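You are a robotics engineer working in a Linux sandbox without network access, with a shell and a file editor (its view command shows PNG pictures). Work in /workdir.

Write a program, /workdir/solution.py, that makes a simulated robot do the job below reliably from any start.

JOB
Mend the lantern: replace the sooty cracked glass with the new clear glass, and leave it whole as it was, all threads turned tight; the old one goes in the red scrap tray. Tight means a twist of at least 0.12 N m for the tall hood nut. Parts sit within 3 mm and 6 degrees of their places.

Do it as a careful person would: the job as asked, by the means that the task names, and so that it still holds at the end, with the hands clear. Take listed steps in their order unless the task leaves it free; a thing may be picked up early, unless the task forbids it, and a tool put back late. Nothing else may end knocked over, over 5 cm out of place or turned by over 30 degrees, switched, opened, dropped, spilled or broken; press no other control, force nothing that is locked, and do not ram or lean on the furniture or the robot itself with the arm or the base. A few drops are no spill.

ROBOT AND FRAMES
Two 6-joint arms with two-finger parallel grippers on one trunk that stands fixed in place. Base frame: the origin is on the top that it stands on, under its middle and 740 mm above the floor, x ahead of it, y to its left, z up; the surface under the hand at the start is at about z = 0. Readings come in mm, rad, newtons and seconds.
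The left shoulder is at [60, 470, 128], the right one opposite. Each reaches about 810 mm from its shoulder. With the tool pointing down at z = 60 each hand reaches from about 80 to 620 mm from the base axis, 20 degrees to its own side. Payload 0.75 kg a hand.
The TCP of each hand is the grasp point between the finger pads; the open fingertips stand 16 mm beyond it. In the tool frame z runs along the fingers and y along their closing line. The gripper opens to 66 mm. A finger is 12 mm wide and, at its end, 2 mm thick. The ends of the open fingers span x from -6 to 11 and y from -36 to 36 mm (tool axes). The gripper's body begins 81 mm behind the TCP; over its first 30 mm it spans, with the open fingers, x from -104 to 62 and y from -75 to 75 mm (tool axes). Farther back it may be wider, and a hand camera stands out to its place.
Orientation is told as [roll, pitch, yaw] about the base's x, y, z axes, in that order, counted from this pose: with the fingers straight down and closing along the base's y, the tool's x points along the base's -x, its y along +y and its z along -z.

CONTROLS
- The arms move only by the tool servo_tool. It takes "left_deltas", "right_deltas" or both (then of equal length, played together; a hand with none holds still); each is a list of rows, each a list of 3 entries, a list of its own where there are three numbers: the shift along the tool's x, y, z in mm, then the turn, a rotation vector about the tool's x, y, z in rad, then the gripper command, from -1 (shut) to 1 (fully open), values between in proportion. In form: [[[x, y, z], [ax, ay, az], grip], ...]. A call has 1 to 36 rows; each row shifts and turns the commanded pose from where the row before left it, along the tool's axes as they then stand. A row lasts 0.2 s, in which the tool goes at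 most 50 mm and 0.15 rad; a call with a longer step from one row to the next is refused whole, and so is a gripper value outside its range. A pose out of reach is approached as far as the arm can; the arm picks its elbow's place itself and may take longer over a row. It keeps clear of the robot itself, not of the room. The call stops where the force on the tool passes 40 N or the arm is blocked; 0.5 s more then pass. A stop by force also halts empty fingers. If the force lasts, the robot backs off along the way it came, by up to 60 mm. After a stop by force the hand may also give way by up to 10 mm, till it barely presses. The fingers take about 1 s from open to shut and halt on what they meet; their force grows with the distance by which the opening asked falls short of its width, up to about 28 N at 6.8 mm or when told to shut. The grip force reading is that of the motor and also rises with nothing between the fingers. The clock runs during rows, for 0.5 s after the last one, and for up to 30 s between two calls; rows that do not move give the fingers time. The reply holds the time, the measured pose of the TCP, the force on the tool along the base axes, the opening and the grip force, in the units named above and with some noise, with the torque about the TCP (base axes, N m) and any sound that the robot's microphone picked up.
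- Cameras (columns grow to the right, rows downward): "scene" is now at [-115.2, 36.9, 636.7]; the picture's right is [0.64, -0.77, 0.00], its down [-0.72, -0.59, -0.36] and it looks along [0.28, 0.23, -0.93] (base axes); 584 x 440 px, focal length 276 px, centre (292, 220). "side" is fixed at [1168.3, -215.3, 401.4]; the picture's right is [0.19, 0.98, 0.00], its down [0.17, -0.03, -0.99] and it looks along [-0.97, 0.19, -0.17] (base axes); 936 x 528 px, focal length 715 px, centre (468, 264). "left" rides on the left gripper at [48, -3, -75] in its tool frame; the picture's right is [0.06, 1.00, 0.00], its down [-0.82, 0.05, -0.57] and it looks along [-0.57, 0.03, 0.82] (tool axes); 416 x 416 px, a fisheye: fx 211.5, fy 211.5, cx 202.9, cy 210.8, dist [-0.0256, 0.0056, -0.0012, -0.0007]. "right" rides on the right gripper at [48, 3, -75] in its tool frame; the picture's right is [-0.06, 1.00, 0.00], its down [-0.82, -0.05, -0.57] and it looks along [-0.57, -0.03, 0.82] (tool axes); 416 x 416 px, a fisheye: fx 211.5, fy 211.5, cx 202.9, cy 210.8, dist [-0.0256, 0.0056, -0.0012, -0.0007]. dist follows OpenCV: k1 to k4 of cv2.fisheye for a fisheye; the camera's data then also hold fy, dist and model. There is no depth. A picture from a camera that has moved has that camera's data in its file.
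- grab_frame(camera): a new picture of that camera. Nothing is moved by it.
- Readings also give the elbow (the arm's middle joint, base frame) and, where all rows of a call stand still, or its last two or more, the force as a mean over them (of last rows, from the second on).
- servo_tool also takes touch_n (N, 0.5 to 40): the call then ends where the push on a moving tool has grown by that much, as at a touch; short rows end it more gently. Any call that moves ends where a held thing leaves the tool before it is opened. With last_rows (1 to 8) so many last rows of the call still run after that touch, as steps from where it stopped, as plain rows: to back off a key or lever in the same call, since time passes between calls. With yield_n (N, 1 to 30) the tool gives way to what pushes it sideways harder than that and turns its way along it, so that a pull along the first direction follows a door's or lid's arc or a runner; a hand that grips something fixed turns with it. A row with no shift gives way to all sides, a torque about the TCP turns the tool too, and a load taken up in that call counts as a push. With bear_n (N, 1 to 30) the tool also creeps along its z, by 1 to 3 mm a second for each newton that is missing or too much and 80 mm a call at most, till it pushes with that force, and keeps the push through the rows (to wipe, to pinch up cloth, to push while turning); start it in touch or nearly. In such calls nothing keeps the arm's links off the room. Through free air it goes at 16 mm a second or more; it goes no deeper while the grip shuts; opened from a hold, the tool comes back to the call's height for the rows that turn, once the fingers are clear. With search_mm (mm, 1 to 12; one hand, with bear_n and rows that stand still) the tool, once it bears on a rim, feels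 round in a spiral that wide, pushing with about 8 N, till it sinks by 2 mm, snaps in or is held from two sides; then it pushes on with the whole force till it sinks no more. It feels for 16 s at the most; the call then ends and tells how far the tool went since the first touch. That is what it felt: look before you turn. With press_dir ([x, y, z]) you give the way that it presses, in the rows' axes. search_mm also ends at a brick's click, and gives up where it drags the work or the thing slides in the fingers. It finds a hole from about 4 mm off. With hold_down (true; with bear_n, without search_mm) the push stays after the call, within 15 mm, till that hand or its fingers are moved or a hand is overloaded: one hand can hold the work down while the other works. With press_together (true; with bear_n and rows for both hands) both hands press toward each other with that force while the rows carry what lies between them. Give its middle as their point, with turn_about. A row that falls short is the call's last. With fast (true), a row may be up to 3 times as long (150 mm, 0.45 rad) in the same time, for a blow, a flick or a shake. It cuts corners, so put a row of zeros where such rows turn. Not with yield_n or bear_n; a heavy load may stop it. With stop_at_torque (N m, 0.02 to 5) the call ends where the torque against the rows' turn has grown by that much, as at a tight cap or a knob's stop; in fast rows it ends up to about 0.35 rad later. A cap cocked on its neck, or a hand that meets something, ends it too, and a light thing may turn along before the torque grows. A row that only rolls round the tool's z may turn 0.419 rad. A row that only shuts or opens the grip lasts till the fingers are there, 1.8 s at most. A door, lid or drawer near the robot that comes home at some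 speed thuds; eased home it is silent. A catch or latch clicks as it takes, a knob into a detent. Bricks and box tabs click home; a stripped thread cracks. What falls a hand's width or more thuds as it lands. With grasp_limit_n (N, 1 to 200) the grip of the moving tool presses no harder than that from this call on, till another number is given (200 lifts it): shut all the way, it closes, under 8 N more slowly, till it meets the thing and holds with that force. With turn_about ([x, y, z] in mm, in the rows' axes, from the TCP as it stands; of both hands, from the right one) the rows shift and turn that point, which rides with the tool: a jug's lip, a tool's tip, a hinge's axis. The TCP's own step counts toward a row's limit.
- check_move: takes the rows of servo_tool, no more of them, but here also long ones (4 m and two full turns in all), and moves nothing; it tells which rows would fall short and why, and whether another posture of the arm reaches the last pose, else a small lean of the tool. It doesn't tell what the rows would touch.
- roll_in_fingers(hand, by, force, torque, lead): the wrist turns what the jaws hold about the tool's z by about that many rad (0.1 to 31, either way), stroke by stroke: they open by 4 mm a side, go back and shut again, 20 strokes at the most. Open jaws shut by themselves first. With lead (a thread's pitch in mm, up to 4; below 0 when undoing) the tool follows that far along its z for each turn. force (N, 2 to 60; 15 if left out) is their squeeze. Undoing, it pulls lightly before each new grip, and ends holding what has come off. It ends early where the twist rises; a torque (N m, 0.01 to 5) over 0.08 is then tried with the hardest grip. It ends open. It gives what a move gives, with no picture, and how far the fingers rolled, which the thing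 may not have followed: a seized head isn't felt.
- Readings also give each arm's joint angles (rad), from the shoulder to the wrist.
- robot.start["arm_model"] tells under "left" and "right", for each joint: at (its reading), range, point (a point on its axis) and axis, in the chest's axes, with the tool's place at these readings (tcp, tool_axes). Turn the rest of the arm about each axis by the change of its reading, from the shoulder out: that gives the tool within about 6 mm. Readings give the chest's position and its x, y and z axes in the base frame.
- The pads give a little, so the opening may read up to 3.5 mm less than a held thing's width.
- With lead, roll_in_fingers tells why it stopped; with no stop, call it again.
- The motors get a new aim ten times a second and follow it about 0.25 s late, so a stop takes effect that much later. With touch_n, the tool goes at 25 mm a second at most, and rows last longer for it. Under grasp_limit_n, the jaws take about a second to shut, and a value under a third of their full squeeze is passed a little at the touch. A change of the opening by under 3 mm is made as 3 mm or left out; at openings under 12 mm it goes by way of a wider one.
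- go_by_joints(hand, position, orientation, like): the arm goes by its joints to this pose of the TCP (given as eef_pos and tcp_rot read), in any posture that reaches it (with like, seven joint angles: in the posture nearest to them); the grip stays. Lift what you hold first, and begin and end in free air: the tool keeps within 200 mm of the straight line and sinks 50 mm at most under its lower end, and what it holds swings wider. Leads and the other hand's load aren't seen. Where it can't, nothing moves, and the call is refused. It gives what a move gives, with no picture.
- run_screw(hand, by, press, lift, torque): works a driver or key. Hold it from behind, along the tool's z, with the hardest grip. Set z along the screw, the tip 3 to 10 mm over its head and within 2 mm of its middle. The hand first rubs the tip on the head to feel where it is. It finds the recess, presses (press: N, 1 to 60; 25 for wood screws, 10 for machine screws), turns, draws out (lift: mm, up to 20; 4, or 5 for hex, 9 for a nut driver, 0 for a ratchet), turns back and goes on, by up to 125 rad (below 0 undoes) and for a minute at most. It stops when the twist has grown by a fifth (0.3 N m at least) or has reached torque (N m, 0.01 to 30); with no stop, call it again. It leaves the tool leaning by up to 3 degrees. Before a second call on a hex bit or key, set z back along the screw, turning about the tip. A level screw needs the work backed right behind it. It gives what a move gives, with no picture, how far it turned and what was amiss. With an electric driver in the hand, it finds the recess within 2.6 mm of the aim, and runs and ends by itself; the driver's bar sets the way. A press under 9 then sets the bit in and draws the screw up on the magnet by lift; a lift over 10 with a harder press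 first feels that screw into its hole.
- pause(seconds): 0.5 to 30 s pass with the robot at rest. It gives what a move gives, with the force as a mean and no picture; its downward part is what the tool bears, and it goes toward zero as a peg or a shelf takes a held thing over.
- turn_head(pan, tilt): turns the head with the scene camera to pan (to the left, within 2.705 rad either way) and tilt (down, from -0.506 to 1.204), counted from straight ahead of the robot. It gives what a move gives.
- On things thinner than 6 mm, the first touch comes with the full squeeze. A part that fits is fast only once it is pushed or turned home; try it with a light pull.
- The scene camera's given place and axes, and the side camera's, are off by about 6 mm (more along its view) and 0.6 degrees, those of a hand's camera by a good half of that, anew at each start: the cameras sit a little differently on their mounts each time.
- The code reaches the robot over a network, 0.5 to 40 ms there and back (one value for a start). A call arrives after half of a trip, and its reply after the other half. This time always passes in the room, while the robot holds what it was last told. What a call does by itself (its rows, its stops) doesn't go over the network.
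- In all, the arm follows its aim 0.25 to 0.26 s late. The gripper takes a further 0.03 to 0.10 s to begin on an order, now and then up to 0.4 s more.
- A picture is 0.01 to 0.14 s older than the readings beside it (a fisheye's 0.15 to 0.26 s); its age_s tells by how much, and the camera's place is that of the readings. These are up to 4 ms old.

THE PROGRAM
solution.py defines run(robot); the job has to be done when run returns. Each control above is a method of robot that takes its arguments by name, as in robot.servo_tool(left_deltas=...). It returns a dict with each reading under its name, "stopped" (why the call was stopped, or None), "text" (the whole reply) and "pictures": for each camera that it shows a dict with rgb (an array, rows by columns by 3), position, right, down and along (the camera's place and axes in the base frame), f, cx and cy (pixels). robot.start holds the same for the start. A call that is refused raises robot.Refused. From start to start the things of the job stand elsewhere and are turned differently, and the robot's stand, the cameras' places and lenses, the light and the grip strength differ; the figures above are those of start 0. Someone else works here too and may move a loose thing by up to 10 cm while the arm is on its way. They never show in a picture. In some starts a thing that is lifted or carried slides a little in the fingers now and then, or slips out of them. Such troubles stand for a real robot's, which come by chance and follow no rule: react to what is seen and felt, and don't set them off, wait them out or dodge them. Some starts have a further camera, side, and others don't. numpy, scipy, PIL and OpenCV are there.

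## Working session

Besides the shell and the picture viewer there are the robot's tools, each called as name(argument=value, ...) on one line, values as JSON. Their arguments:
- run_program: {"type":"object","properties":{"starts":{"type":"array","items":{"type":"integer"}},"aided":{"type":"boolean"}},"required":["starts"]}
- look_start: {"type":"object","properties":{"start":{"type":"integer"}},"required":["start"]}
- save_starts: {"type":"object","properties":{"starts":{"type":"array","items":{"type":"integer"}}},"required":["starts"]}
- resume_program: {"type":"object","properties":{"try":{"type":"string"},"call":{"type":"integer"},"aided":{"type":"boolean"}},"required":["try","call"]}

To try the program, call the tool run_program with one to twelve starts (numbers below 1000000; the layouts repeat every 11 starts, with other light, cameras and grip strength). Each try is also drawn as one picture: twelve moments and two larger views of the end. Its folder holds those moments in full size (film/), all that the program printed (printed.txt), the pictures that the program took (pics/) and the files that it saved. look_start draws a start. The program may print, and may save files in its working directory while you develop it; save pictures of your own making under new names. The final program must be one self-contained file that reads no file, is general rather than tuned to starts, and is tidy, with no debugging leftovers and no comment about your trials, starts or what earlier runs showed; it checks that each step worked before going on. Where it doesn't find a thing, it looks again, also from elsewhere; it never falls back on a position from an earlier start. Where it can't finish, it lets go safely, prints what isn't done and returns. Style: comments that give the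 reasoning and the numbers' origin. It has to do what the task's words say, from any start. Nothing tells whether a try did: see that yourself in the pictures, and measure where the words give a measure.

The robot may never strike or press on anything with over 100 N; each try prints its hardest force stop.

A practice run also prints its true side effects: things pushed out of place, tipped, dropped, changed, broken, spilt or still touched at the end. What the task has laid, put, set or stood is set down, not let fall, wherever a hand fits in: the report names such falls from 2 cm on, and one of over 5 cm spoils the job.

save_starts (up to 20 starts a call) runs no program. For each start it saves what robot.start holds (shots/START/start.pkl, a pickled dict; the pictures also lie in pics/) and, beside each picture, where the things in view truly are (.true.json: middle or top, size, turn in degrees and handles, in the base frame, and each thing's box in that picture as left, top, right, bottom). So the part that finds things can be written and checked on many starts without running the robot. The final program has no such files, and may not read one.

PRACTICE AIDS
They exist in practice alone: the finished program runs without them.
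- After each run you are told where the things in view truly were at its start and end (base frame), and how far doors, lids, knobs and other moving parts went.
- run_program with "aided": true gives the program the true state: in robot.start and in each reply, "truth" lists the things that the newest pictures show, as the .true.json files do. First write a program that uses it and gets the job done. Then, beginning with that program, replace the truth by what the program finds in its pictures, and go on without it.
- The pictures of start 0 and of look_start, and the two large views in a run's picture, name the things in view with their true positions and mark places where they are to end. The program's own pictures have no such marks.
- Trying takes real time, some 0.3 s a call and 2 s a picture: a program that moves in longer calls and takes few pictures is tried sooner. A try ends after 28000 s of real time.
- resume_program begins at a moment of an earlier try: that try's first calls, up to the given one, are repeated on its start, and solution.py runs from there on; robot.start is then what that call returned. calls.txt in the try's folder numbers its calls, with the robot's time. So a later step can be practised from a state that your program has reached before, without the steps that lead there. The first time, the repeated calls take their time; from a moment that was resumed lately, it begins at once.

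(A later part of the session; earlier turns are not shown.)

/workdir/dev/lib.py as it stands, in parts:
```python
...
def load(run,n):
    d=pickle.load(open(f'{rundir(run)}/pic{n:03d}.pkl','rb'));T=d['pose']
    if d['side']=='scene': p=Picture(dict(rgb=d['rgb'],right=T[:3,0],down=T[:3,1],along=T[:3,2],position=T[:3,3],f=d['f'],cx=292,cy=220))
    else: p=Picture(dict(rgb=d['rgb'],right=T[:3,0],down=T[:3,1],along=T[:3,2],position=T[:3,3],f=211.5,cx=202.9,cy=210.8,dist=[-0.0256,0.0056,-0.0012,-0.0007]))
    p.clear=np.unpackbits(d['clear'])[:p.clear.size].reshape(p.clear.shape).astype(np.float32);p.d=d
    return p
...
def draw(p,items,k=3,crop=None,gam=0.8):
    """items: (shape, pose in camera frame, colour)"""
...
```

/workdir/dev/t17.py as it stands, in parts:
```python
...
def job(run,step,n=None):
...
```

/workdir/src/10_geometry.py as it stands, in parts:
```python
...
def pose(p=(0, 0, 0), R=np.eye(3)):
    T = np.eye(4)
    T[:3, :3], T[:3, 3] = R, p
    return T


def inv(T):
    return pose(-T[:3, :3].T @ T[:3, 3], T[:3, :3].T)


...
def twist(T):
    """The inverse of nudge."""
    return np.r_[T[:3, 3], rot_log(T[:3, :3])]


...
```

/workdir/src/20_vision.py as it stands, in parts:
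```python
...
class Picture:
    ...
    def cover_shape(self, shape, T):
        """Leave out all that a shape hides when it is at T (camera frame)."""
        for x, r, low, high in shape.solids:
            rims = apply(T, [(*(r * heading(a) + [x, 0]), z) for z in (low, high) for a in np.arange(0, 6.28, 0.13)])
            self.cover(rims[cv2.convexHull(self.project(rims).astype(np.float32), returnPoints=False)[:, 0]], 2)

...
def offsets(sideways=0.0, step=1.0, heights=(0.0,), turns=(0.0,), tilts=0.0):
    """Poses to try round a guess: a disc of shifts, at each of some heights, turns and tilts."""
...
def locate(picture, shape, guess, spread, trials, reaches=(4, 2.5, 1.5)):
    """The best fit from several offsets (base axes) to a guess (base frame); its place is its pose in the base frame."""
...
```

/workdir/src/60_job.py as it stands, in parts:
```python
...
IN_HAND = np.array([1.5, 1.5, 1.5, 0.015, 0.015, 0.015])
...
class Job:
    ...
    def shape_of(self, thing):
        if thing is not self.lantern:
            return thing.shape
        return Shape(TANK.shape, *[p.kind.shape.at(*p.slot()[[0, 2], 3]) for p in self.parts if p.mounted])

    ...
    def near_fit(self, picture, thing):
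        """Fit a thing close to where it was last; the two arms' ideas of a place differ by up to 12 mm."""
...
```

run_program(starts=[44,45,46,47,48,49,50,51,52,53,54], aided=true)

```text
start 44: the program ran to its end; ended at 1047 s after 611 calls; force stops 0; side effects: none; picture: runs/020_start44/film.png
truly, at the start (base frame, mm): lantern tank middle [-1.0, 193.0, 75.0], turned -151.0 degrees; new clear glass middle [-242.0, 236.0, 43.0], turned 133.0 degrees; green hood middle [-1.0, 192.0, 154.0], turned -151.0 degrees; tall hood nut middle [45.0, 217.0, 157.0], turned -151.0 degrees; tall hood nut middle [-46.0, 167.0, 157.0], turned -151.0 degrees; sooty cracked glass middle [-1.0, 192.0, 101.0], turned -151.0 degrees; scrap top [121.0, -120.0, 4.0], turned 143.0 degrees
truly, at the end (base frame, mm): lantern tank middle [-2.0, 194.0, 75.0], turned -145.0 degrees; new clear glass middle [-4.0, 192.0, 104.0], turned 129.0 degrees; chimney collar middle [379.0, 33.0, 10.0], turned -59.0 degrees; green hood middle [218.0, 252.0, 15.0], turned -59.0 degrees; tall hood nut middle [359.0, 133.0, 15.0], turned 131.0 degrees; tall hood nut middle [148.0, 131.0, 15.0], turned 98.0 degrees; sooty cracked glass middle [123.0, -119.0, 39.0], turned -81.0 degrees; scrap top [121.0, -120.0, 4.0], turned 143.0 degrees
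failed put on the new glass Trouble('the new glass does not get to its place')

start 45: the program ran to its end; ended at 1279 s after 1041 calls; force stops 0; side effects: none; picture: runs/020_start45/film.png
truly, at the start (base frame, mm): lantern tank middle [166.0, 2.0, 75.0], turned 146.0 degrees; new clear glass middle [67.0, 299.0, 43.0], turned -156.0 degrees; green hood middle [165.0, 1.0, 154.0], turned 146.0 degrees; tall hood nut middle [208.0, -28.0, 157.0], turned 146.0 degrees; tall hood nut middle [122.0, 30.0, 157.0], turned 146.0 degrees; sooty cracked glass middle [165.0, 1.0, 101.0], turned 146.0 degrees; scrap top [29.0, -267.0, 4.0], turned 56.0 degrees; red scrap tray middle [29.0, -267.0, 13.0], turned 56.0 degrees; spare glass board middle [120.0, 285.0, 4.0], turned 107.0 degrees
truly, at the end (base frame, mm): lantern tank middle [182.0, 13.0, 75.0], turned 140.0 degrees; new clear glass middle [181.0, 12.0, 101.0], turned -109.0 degrees; green hood middle [182.0, 12.0, 153.0], turned 140.0 degrees; tall hood nut middle [221.0, -22.0, 157.0], turned 145.0 degrees; tall hood nut middle [141.0, 45.0, 157.0], turned 122.0 degrees; sooty cracked glass middle [29.0, -267.0, 39.0], turned 102.0 degrees; spare glass board middle [120.0, 285.0, 4.0], turned 107.0 degrees

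start 46: the program ran to its end; ended at 1386 s after 1135 calls; force stops 0; side effects: none; picture: runs/020_start46/film.png
truly, at the start (base frame, mm): lantern tank middle [26.0, 162.0, 75.0], turned 124.0 degrees; new clear glass middle [-261.0, 214.0, 40.0], turned 48.0 degrees; green hood middle [25.0, 162.0, 154.0], turned 124.0 degrees; tall hood nut middle [54.0, 119.0, 157.0], turned 124.0 degrees; tall hood nut middle [-4.0, 205.0, 157.0], turned 124.0 degrees; sooty cracked glass middle [25.0, 162.0, 101.0], turned 124.0 degrees; scrap top [236.0, -201.0, 4.0], turned 117.0 degrees; red scrap tray middle [236.0, -201.0, 13.0], turned 117.0 degrees
truly, at the end (base frame, mm): lantern tank middle [33.0, 161.0, 75.0], turned 111.0 degrees; new clear glass middle [32.0, 160.0, 101.0], turned 138.0 degrees; green hood middle [32.0, 160.0, 153.0], turned 110.0 degrees; tall hood nut middle [50.0, 112.0, 157.0], turned 135.0 degrees; tall hood nut middle [13.0, 209.0, 157.0], turned 97.0 degrees; sooty cracked glass middle [238.0, -200.0, 39.0], turned 88.0 degrees; scrap top [236.0, -201.0, 4.0], turned 117.0 degrees; red scrap tray middle [236.0, -201.0, 13.0], turned 117.0 degrees

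start 47: the program ran to its end; ended at 1271 s after 1058 calls; force stops 0; side effects: none; picture: runs/020_start47/film.png
truly, at the start (base frame, mm): lantern tank middle [68.0, 150.0, 75.0], turned 117.0 degrees; new clear glass middle [-241.0, 177.0, 43.0], turned 59.0 degrees; green hood middle [66.0, 149.0, 154.0], turned 117.0 degrees; tall hood nut middle [90.0, 103.0, 157.0], turned 117.0 degrees; tall hood nut middle [42.0, 195.0, 157.0], turned 117.0 degrees; sooty cracked glass middle [66.0, 149.0, 101.0], turned 117.0 degrees; scrap top [239.0, -240.0, 4.0], turned 116.0 degrees; red scrap tray middle [239.0, -240.0, 13.0], turned 116.0 degrees
truly, at the end (base frame, mm): lantern tank middle [78.0, 148.0, 75.0], turned 103.0 degrees; new clear glass middle [77.0, 147.0, 101.0], turned 118.0 degrees; green hood middle [77.0, 148.0, 153.0], turned 103.0 degrees; tall hood nut middle [88.0, 97.0, 157.0], turned 106.0 degrees; tall hood nut middle [65.0, 198.0, 157.0], turned 113.0 degrees; sooty cracked glass middle [240.0, -240.0, 39.0], turned 80.0 degrees; scrap top [239.0, -240.0, 4.0], turned 116.0 degrees; red scrap tray middle [239.0, -240.0, 13.0], turned 116.0 degrees

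start 48: the program ran to its end; ended at 1365 s after 1068 calls; force stops 0; side effects: none; picture: runs/020_start48/film.png
truly, at the start (base frame, mm): lantern tank middle [176.0, -112.0, 75.0], turned 148.0 degrees; new clear glass middle [-102.0, 187.0, 43.0], turned 166.0 degrees; green hood middle [175.0, -113.0, 154.0], turned 148.0 degrees; tall hood nut middle [219.0, -140.0, 157.0], turned 148.0 degrees; tall hood nut middle [131.0, -86.0, 157.0], turned 148.0 degrees; sooty cracked glass middle [175.0, -113.0, 101.0], turned 148.0 degrees; scrap top [294.0, -244.0, 4.0], turned 130.0 degrees; red scrap tray middle [294.0, -244.0, 13.0], turned 130.0 degrees
truly, at the end (base frame, mm): lantern tank middle [171.0, -114.0, 75.0], turned 144.0 degrees; new clear glass middle [171.0, -115.0, 101.0], turned -82.0 degrees; chimney collar middle [170.0, -115.0, 145.0], turned 143.0 degrees; green hood middle [171.0, -115.0, 153.0], turned 143.0 degrees; tall hood nut middle [213.0, -146.0, 157.0], turned 165.0 degrees; tall hood nut middle [129.0, -84.0, 157.0], turned 53.0 degrees; sooty cracked glass middle [294.0, -243.0, 39.0], turned 44.0 degrees; scrap top [294.0, -244.0, 4.0], turned 130.0 degrees; red scrap tray middle [294.0, -244.0, 13.0], turned 130.0 degrees

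start 49: the program ran to its end; ended at 1282 s after 1021 calls; force stops 0; side effects: none; picture: runs/020_start49/film.png
truly, at the start (base frame, mm): lantern tank middle [206.0, -32.0, 75.0], turned 33.0 degrees; new clear glass middle [89.0, 200.0, 43.0], turned 124.0 degrees; green hood middle [205.0, -30.0, 154.0], turned 33.0 degrees; tall hood nut middle [162.0, -59.0, 157.0], turned 33.0 degrees; tall hood nut middle [249.0, -2.0, 157.0], turned 33.0 degrees; sooty cracked glass middle [205.0, -30.0, 101.0], turned 33.0 degrees; scrap top [66.0, -264.0, 4.0], turned 63.0 degrees; red scrap tray middle [66.0, -264.0, 13.0], turned 63.0 degrees
truly, at the end (base frame, mm): lantern tank middle [146.0, 17.0, 75.0], turned 88.0 degrees; new clear glass middle [144.0, 18.0, 101.0], turned 115.0 degrees; green hood middle [144.0, 17.0, 153.0], turned 87.0 degrees; tall hood nut middle [142.0, -35.0, 157.0], turned 127.0 degrees; tall hood nut middle [146.0, 69.0, 157.0], turned 157.0 degrees; sooty cracked glass middle [67.0, -263.0, 39.0], turned 78.0 degrees; scrap top [66.0, -264.0, 4.0], turned 63.0 degrees

start 50: the program ran to its end; ended at 1600 s after 939 calls; force stops 0; side effects: none; picture: runs/020_start50/film.png
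truly, at the start (base frame, mm): lantern tank middle [55.0, -135.0, 75.0], turned -87.0 degrees; new clear glass middle [58.0, -331.0, 43.0], turned 44.0 degrees; green hood middle [56.0, -135.0, 154.0], turned -87.0 degrees; tall hood nut middle [53.0, -83.0, 157.0], turned -87.0 degrees; tall hood nut middle [59.0, -187.0, 157.0], turned -87.0 degrees; sooty cracked glass middle [56.0, -135.0, 101.0], turned -87.0 degrees; scrap top [90.0, 280.0, 4.0], turned -65.0 degrees; red scrap tray middle [90.0, 280.0, 13.0], turned -65.0 degrees; spare glass board middle [57.0, -289.0, 4.0], turned -95.0 degrees
truly, at the end (base frame, mm): lantern tank middle [57.0, -133.0, 75.0], turned -83.0 degrees; new clear glass middle [59.0, -131.0, 105.0], turned 51.0 degrees; chimney collar middle [-195.0, -319.0, 10.0], turned -31.0 degrees; green hood middle [-179.0, -126.0, 15.0], turned -60.0 degrees; tall hood nut middle [314.0, -523.0, 15.0], turned -173.0 degrees; tall hood nut middle [315.0, -422.0, 15.0], turned 126.0 degrees; sooty cracked glass middle [93.0, 277.0, 39.0], turned -79.0 degrees; scrap top [90.0, 280.0, 4.0], turned -65.0 degrees; red scrap tray middle [90.0, 280.0, 13.0], turned -65.0 degrees; spare glass board middle [57.0, -289.0, 4.0], turned -95.0 degrees
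failed put on the collar Trouble('there is no room for the collar')

start 51: the program ran to its end; ended at 1167 s after 950 calls; force stops 0; side effects: none; picture: runs/020_start51/film.png
truly, at the start (base frame, mm): lantern tank middle [4.0, 176.0, 75.0], turned 118.0 degrees; new clear glass middle [-217.0, 329.0, 41.0], turned 81.0 degrees; green hood middle [2.0, 175.0, 154.0], turned 118.0 degrees; tall hood nut middle [26.0, 129.0, 157.0], turned 118.0 degrees; tall hood nut middle [-22.0, 221.0, 157.0], turned 118.0 degrees; sooty cracked glass middle [2.0, 175.0, 101.0], turned 118.0 degrees; scrap top [128.0, -66.0, 4.0], turned 146.0 degrees
truly, at the end (base frame, mm): lantern tank middle [15.0, 173.0, 75.0], turned 107.0 degrees; new clear glass middle [14.0, 172.0, 101.0], turned 177.0 degrees; green hood middle [15.0, 172.0, 153.0], turned 107.0 degrees; tall hood nut middle [29.0, 123.0, 157.0], turned 142.0 degrees; tall hood nut middle [-1.0, 223.0, 157.0], turned 179.0 degrees; sooty cracked glass middle [127.0, -67.0, 39.0], turned 101.0 degrees; scrap top [128.0, -66.0, 4.0], turned 146.0 degrees

start 52: the program ran to its end; ended at 1155 s after 898 calls; force stops 0; side effects: none; picture: runs/020_start52/film.png
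truly, at the start (base frame, mm): lantern tank middle [101.0, 112.0, 75.0], turned 106.0 degrees; new clear glass middle [-298.0, 242.0, 43.0], turned 38.0 degrees; green hood middle [100.0, 111.0, 154.0], turned 106.0 degrees; tall hood nut middle [114.0, 61.0, 157.0], turned 106.0 degrees; tall hood nut middle [85.0, 161.0, 157.0], turned 106.0 degrees; sooty cracked glass middle [100.0, 111.0, 101.0], turned 106.0 degrees; scrap top [164.0, -173.0, 4.0], turned 148.0 degrees
truly, at the end (base frame, mm): lantern tank middle [85.0, 88.0, 75.0], turned 117.0 degrees; new clear glass middle [84.0, 86.0, 101.0], turned 130.0 degrees; green hood middle [84.0, 87.0, 153.0], turned 117.0 degrees; tall hood nut middle [107.0, 41.0, 157.0], turned 109.0 degrees; tall hood nut middle [60.0, 133.0, 157.0], turned 121.0 degrees; sooty cracked glass middle [165.0, -173.0, 39.0], turned 73.0 degrees; scrap top [164.0, -173.0, 4.0], turned 148.0 degrees

start 53: the program ran to its end; ended at 3739 s after 3608 calls; force stops 0; side effects: none; picture: runs/020_start53/film.png
truly, at the start (base frame, mm): lantern tank middle [167.0, 51.0, 75.0], turned 129.0 degrees; new clear glass middle [-167.0, 258.0, 43.0], turned 169.0 degrees; green hood middle [166.0, 50.0, 154.0], turned 129.0 degrees; tall hood nut middle [199.0, 10.0, 157.0], turned 129.0 degrees; tall hood nut middle [134.0, 91.0, 157.0], turned 129.0 degrees; sooty cracked glass middle [166.0, 50.0, 101.0], turned 129.0 degrees; scrap top [150.0, -157.0, 4.0], turned 132.0 degrees; red scrap tray middle [150.0, -157.0, 13.0], turned 132.0 degrees
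truly, at the end (base frame, mm): lantern tank middle [174.0, 53.0, 75.0], turned 124.0 degrees; new clear glass middle [172.0, 51.0, 101.0], turned -109.0 degrees; chimney collar middle [168.0, 57.0, 146.0], turned 139.0 degrees; green hood middle [15.0, 197.0, 15.0], turned 76.0 degrees; tall hood nut middle [358.0, 101.0, 15.0], turned 23.0 degrees; tall hood nut middle [360.0, 171.0, 15.0], turned -22.0 degrees; sooty cracked glass middle [145.0, -156.0, 39.0], turned 103.0 degrees; scrap top [150.0, -157.0, 4.0], turned 132.0 degrees
failed put on the hood Trouble('the hood does not get to its place')

start 54: the program ran to its end; ended at 1012 s after 613 calls; force stops 0; side effects: none; picture: runs/020_start54/film.png
truly, at the start (base frame, mm): lantern tank middle [157.0, -32.0, 75.0], turned 147.0 degrees; new clear glass middle [-98.0, 200.0, 39.0], turned 152.0 degrees; green hood middle [156.0, -33.0, 154.0], turned 147.0 degrees; tall hood nut middle [200.0, -62.0, 157.0], turned 147.0 degrees; tall hood nut middle [112.0, -5.0, 157.0], turned 147.0 degrees; sooty cracked glass middle [156.0, -33.0, 101.0], turned 147.0 degrees; scrap top [224.0, -229.0, 4.0], turned 145.0 degrees; red scrap tray middle [224.0, -229.0, 13.0], turned 145.0 degrees
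truly, at the end (base frame, mm): lantern tank middle [153.0, -34.0, 75.0], turned 149.0 degrees; new clear glass middle [151.0, -36.0, 101.0], turned -154.0 degrees; chimney collar middle [153.0, -32.0, 152.0], turned 152.0 degrees; green hood middle [463.0, -334.0, 15.0], turned 15.0 degrees; tall hood nut middle [77.0, -212.0, 15.0], turned 67.0 degrees; tall hood nut middle [425.0, -174.0, 15.0], turned -83.0 degrees; sooty cracked glass middle [225.0, -228.0, 39.0], turned 55.0 degrees; scrap top [224.0, -229.0, 4.0], turned 145.0 degrees; red scrap tray middle [224.0, -229.0, 13.0], turned 145.0 degrees
failed put on the collar Trouble('the collar is not to be found')
```

```bash
cd /workdir; awk '/STEP 7/{f=1} f' runs/020_start44/log.txt | grep -v TEXT | cut -c1-330 | sed -n 1,62p
```

```text
[381 485s p52] STEP 7 put on the new glass real 1056 cpu 28
[381 485s p52] bring new glass left lantern
[385 496s p53] near new glass 0.18 0.00 260 [ -6.6 -10.2   0.1   2.3  -1.6  -0. ] [-236.6  259.8   78.1]
[385 496s p53] far new glass 0.56 0.00 257 1.00 [-239.6  234.9   76.1] [0. 0. 1.] T(-242,236,78 y133 t0)
[388 508s p54] near new glass 0.20 0.00 269 [-10.7   7.5  -1.2  -2.1  -0.5   0. ] [-240.7  277.5   76.8]
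[388 508s p54] far new glass 0.69 0.00 266 1.00 [-239.6  235.4   76.8] [ 0. -0.  1.] T(-242,236,78 y133 t0)
[388 508s p54] grip new glass 0.75 0.00 0.00
[392 523s p55] near new glass 0.69 0.00 283 [ 0.1 -0.1  0.7  0.3  0.1 -0. ] [-239.8  235.5   77.6]
[397 529s p55] shut p [-239.5  236.6   67.7] tilt [ 0.2 -0.1] roll 0.09 F [-4.5 -3.1 -0.5] tw -0.032 w 57.40 9.60
[400 532s p56]   held new glass 0.58 223 [ 0.2 -0.6  0.3 -0.1 -0.4  0. ] 57.40
[403 539s p57]   held new glass 0.52 225 [-0.1  0.   0.  -0.2 -0.1 -0. ] 57.40
[403 539s p57] near lantern 0.86 0.70 119 [ 0.3 -0.2  1.2  0.   0.1  0.2] [  1.2 190.8 149.8]
[409 547s p58]   held new glass 0.57 223 [ 0.1  0.   0.   0.2  0.2 -0. ] 57.40
[409 547s p58] near lantern 0.62 0.32 143 [-2.1 -0.1 -0.7  0.2 -0.9 -0.3] [ -0.4 189.5 149.1]
[409 547s p58] far lantern 0.69 0.48 143 0.58 [  0.9 190.5 149.1] [ 0. -0.  1.] T(-2,194,149 y-145 t0)
[418 556s p58]   steered [-0.2 -0.2 -6.1] [0.2 0.3 0.1]
[425 561s p58]   trace 0.6 1.1 -16.7 -1 | 1.5 -0.4 -15.5 2 | -0.1 -0.3 -13.0 3 | -0.9 0.4 -11.6 2 | -0.8 0.3 -9.1 3 | 0.8 -0.3 -6.2 2 | -1.5 0.2 -6.0 -1 | -1.1 0.9 -5.7 1 | 0.3 0.8 -4.4 4 | 1.3 0.8 -3.4 5 | 1.9 0.7 -1.8 4 | 2.2 1.1 -1.2 9
[425 561s p58] lowered 1.2 p [ -0.9 189.8 127.1] tilt [0.6 0.7] roll -0.68 F [0.9 0.  2. ] tw -0.024 w 57.30 8.50
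[429 566s p59] near lantern 0.52 0.49 355 [-0.2 -0.1  0.3  0.  -0.3 -0.1] [  0.8 190.3 149.3]
[429 566s p59] far lantern 0.52 0.50 355 1.00 [  0.8 190.2 149.3] [-0. -0.  1.] T(-2,194,149 y-145 t0)
[432 573s p60] near lantern 0.50 0.63 418 [ 0.6  0.5  0.3 -0.5 -0.1  0.1] [  1.  191.2 149.3]
[432 573s p60] far lantern 0.52 0.67 416 1.00 [  1.  191.3 149.1] [-0.  0.  1.] T(-2,194,149 y-145 t0)
[435 580s p61] near lantern 0.52 0.50 409 [-0.1  1.1  2.3 -0.3 -0.6  1.1] [  0.2 191.3 151.4]
[435 580s p61] far lantern 0.51 0.47 405 1.00 [ -0.9 191.8 151.7] [-0.  0.  1.] T(-2,194,149 y-145 t0)
[438 589s p62] near lantern 0.56 0.60 419 [ 0.4  0.8  0.9 -0.1 -0.8  0.4] [  0.8 191.3 150. ]
[438 589s p62] far lantern 0.58 0.60 418 1.00 [  0.3 191.1 149.4] [-0. -0.  1.] T(-2,194,149 y-145 t0)
[441 595s p63] near lantern 0.47 0.56 412 [ 3.2  3.   0.8 -1.3  1.3  0.8] [  1.8 194.7 149.9]
[441 595s p63] far lantern 0.53 0.63 407 1.00 [  0.6 191.3 151.7] [-0. -0.  1.] T(-2,194,149 y-145 t0)
[444 606s p64] near lantern 0.66 0.67 433 [ 0.4  0.2  0.2 -0.  -0.3 -0.3] [  1.1 190.9 149.3]
[444 606s p64]   own new glass 0.71 167 [-6.3  1.1  3.5 -2.7 -9.4 -0.2]
[444 606s p64] left new glass [ -4.8 188.2 139.9] 3.54 T(-4,192,143 y129 t7) T(-2,194,149 y-145 t0)
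[444 606s p64] bring new glass left lantern
[447 613s p65] near lantern 0.50 0.54 411 [-0.6  0.9  0.8 -0.7 -0.2  0.7] [  0.1 191.3 150.1]
[447 613s p65] far lantern 0.51 0.55 412 1.00 [ -0.1 191.3 150.1] [-0.  0.  1.] T(-2,194,149 y-145 t0)
[450 619s p66] near lantern 0.53 0.62 405 [ 0.5  1.5  1.  -0.8  0.3  1.4] [  0.6 192.3 150.4]
[450 619s p66] far lantern 0.54 0.47 405 1.00 [ -0.6 192.7 150.5] [-0.  0.  1.] T(-2,194,149 y-145 t0)
[453 627s p67] near lantern 0.60 0.64 417 [ 0.2  2.  -0.6 -1.1 -0.3  1.8] [  0.1 192.6 148.8]
[453 627s p67]   own new glass 0.72 167 [ -2.4   4.3   7.9 -11.7   0.1   0.9]
[453 627s p67] grip new glass 1.03 -3.14 0.00
[457 634s p68] near lantern 0.46 0.58 370 [-0.2 -1.8  0.5  0.9  0.4 -1.2] [  1.  191.1 149.3]
[457 634s p68] far lantern 0.56 0.40 368 0.99 [ -3. 191. 147.] [-0. -0.  1.] T(-2,194,149 y-145 t0)
[457 634s p68] bring new glass left lantern
[460 643s p69] near lantern 0.48 0.57 401 [-0.4 -1.3  0.6  0.5  0.4 -1. ] [  0.6 191.3 149.3]
[460 643s p69] far lantern 0.47 0.52 403 1.00 [  0.6 191.9 149.1] [-0.  0.  1.] T(-2,194,149 y-145 t0)
[463 652s p70] near lantern 0.52 0.58 399 [ 0.6  0.   0.7 -0.3  0.8 -0.1] [  0.5 193.  149.4]
[463 652s p70] far lantern 0.52 0.42 398 1.00 [ -2.2 194.2 152.3] [-0.  0.  1.] T(-2,194,149 y-145 t0)
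[466 659s p71] near lantern 0.58 0.61 416 [ 0.9 -0.2 -1.4 -0.2  0.7 -0.5] [  1.  193.  147.4]
[466 659s p71] far lantern 0.52 0.48 410 1.00 [ -0.2 193.7 148. ] [-0.  0.  1.] T(-2,194,149 y-145 t0)
[469 665s p72] near lantern 0.52 0.65 397 [ 0.3 -0.5  0.7  0.2  0.7 -0.5] [  0.7 192.4 149.5]
[469 665s p72] far lantern 0.51 0.37 395 1.00 [ -3.  192.1 149.5] [-0.  0.  1.] T(-2,194,149 y-145 t0)
[472 675s p73] near lantern 0.64 0.54 420 [-1.  -2.   0.7  1.1  0.  -2. ] [  0.5 190.4 149.5]
[472 675s p73]   own new glass 0.68 167 [-0.7 -1.5 16.1 25.6  0.2  1.2]
[472 675s p73] grip new glass 1.57 -3.14 0.00
[476 683s p74] near lantern 0.41 0.55 368 [ 0.8 -0.2 -1.5  0.1  0.5  0.6] [  1.3 190.7 148. ]
[476 683s p74] far lantern 0.41 0.43 366 0.97 [ -0.1 189.3 142.2] [-0. -0.  1.] T(-2,194,149 y-145 t0)
[476 683s p74] bring new glass left lantern
[479 692s p75] near lantern 0.47 0.50 389 [ 0.4  1.8  0.9 -0.9  0.   0.8] [ -0.2 192.2 150.5]
[479 692s p75] far lantern 0.47 0.53 389 1.00 [  0.1 193.6 150.5] [-0.  0.  1.] T(-2,194,149 y-145 t0)
[482 698s p76] near lantern 0.48 0.69 397 [ 1.   0.2 -0.1 -0.1  0.4  0.7] [  1.2 191.2 149.4]
[482 698s p76] far lantern 0.48 0.53 390 1.00 [ -1.6 196.7 147.9] [-0.   0.1  1. ] T(-2,194,149 y-145 t0)
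[485 706s p77] near lantern 0.51 0.53 406 [ 2.4  1.9 -1.4 -1.1  0.9  1.4] [  1.4 193.4 148.1]
[485 706s p77] far lantern 0.57 0.39 404 1.00 [ -2.3 197.3 146.7] [-0.   0.1  1. ] T(-2,194,149 y-145 t0)
```

```bash
cd /workdir/dev; cat > v1.py <<'E'
from t17 import *
import sys
run=sys.argv[1];step=int(sys.argv[2]);ims=[]
for n in map(int,sys.argv[3:]):
    j=job(run,step,n);p=load(run,n);a=[a for a in j.arms if a.side==p.d['side']][0];items=[]
    if a.load:
        tool=p.pose@inv(p.d['mount'])
        g=locate(p,a.load.shape,tool@a.grasp,IN_HAND,offsets(2.0,1.0,(-2.,0.,2.)));items.append((a.load.shape,g.pose,(255,0,255)))
        print(n,'held',g.support,twist(inv(tool)@g.place)[:3],np.degrees((inv(tool)@g.place)[:2,2]))
        q=copy.copy(p);q.clear=p.clear.copy();q.cover_shape(a.load.shape,g.pose)
    else: q=p
    f=j.near_fit(q,j.lantern);items.append((j.shape_of(j.lantern),f.pose,(0,0,255)));print(n,'lantern',f.support,f.keyed,f.place[:3,3])
    ims.append(draw(p,items,k=3,crop=[60,50,360,350]))
while len(ims)%2: ims.append(0*ims[0])
Image.fromarray(np.vstack([np.hstack(ims[i:i+2]) for i in range(0,len(ims),2)])).save('m.png')
E
python3 v1.py 020_44 7 57 58 59 64
```

```text
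57 held 0.52 [ -0.94   0.13 -10.16] [0.72 0.31]
57 lantern 0.8571428571428571 0.696969696969697 [  1.21 190.83 149.82]
58 held 0.5739910313901345 [ -1.05   0.17 -10.2 ] [0.5  0.12]
58 lantern 0.6153846153846154 0.3230769230769231 [ -0.44 189.54 149.15]
59 lantern 0.5183098591549296 0.48863636363636365 [  0.82 190.26 149.34]
64 lantern 0.6628175519630485 0.6747967479674797 [  1.06 190.87 149.33]
```

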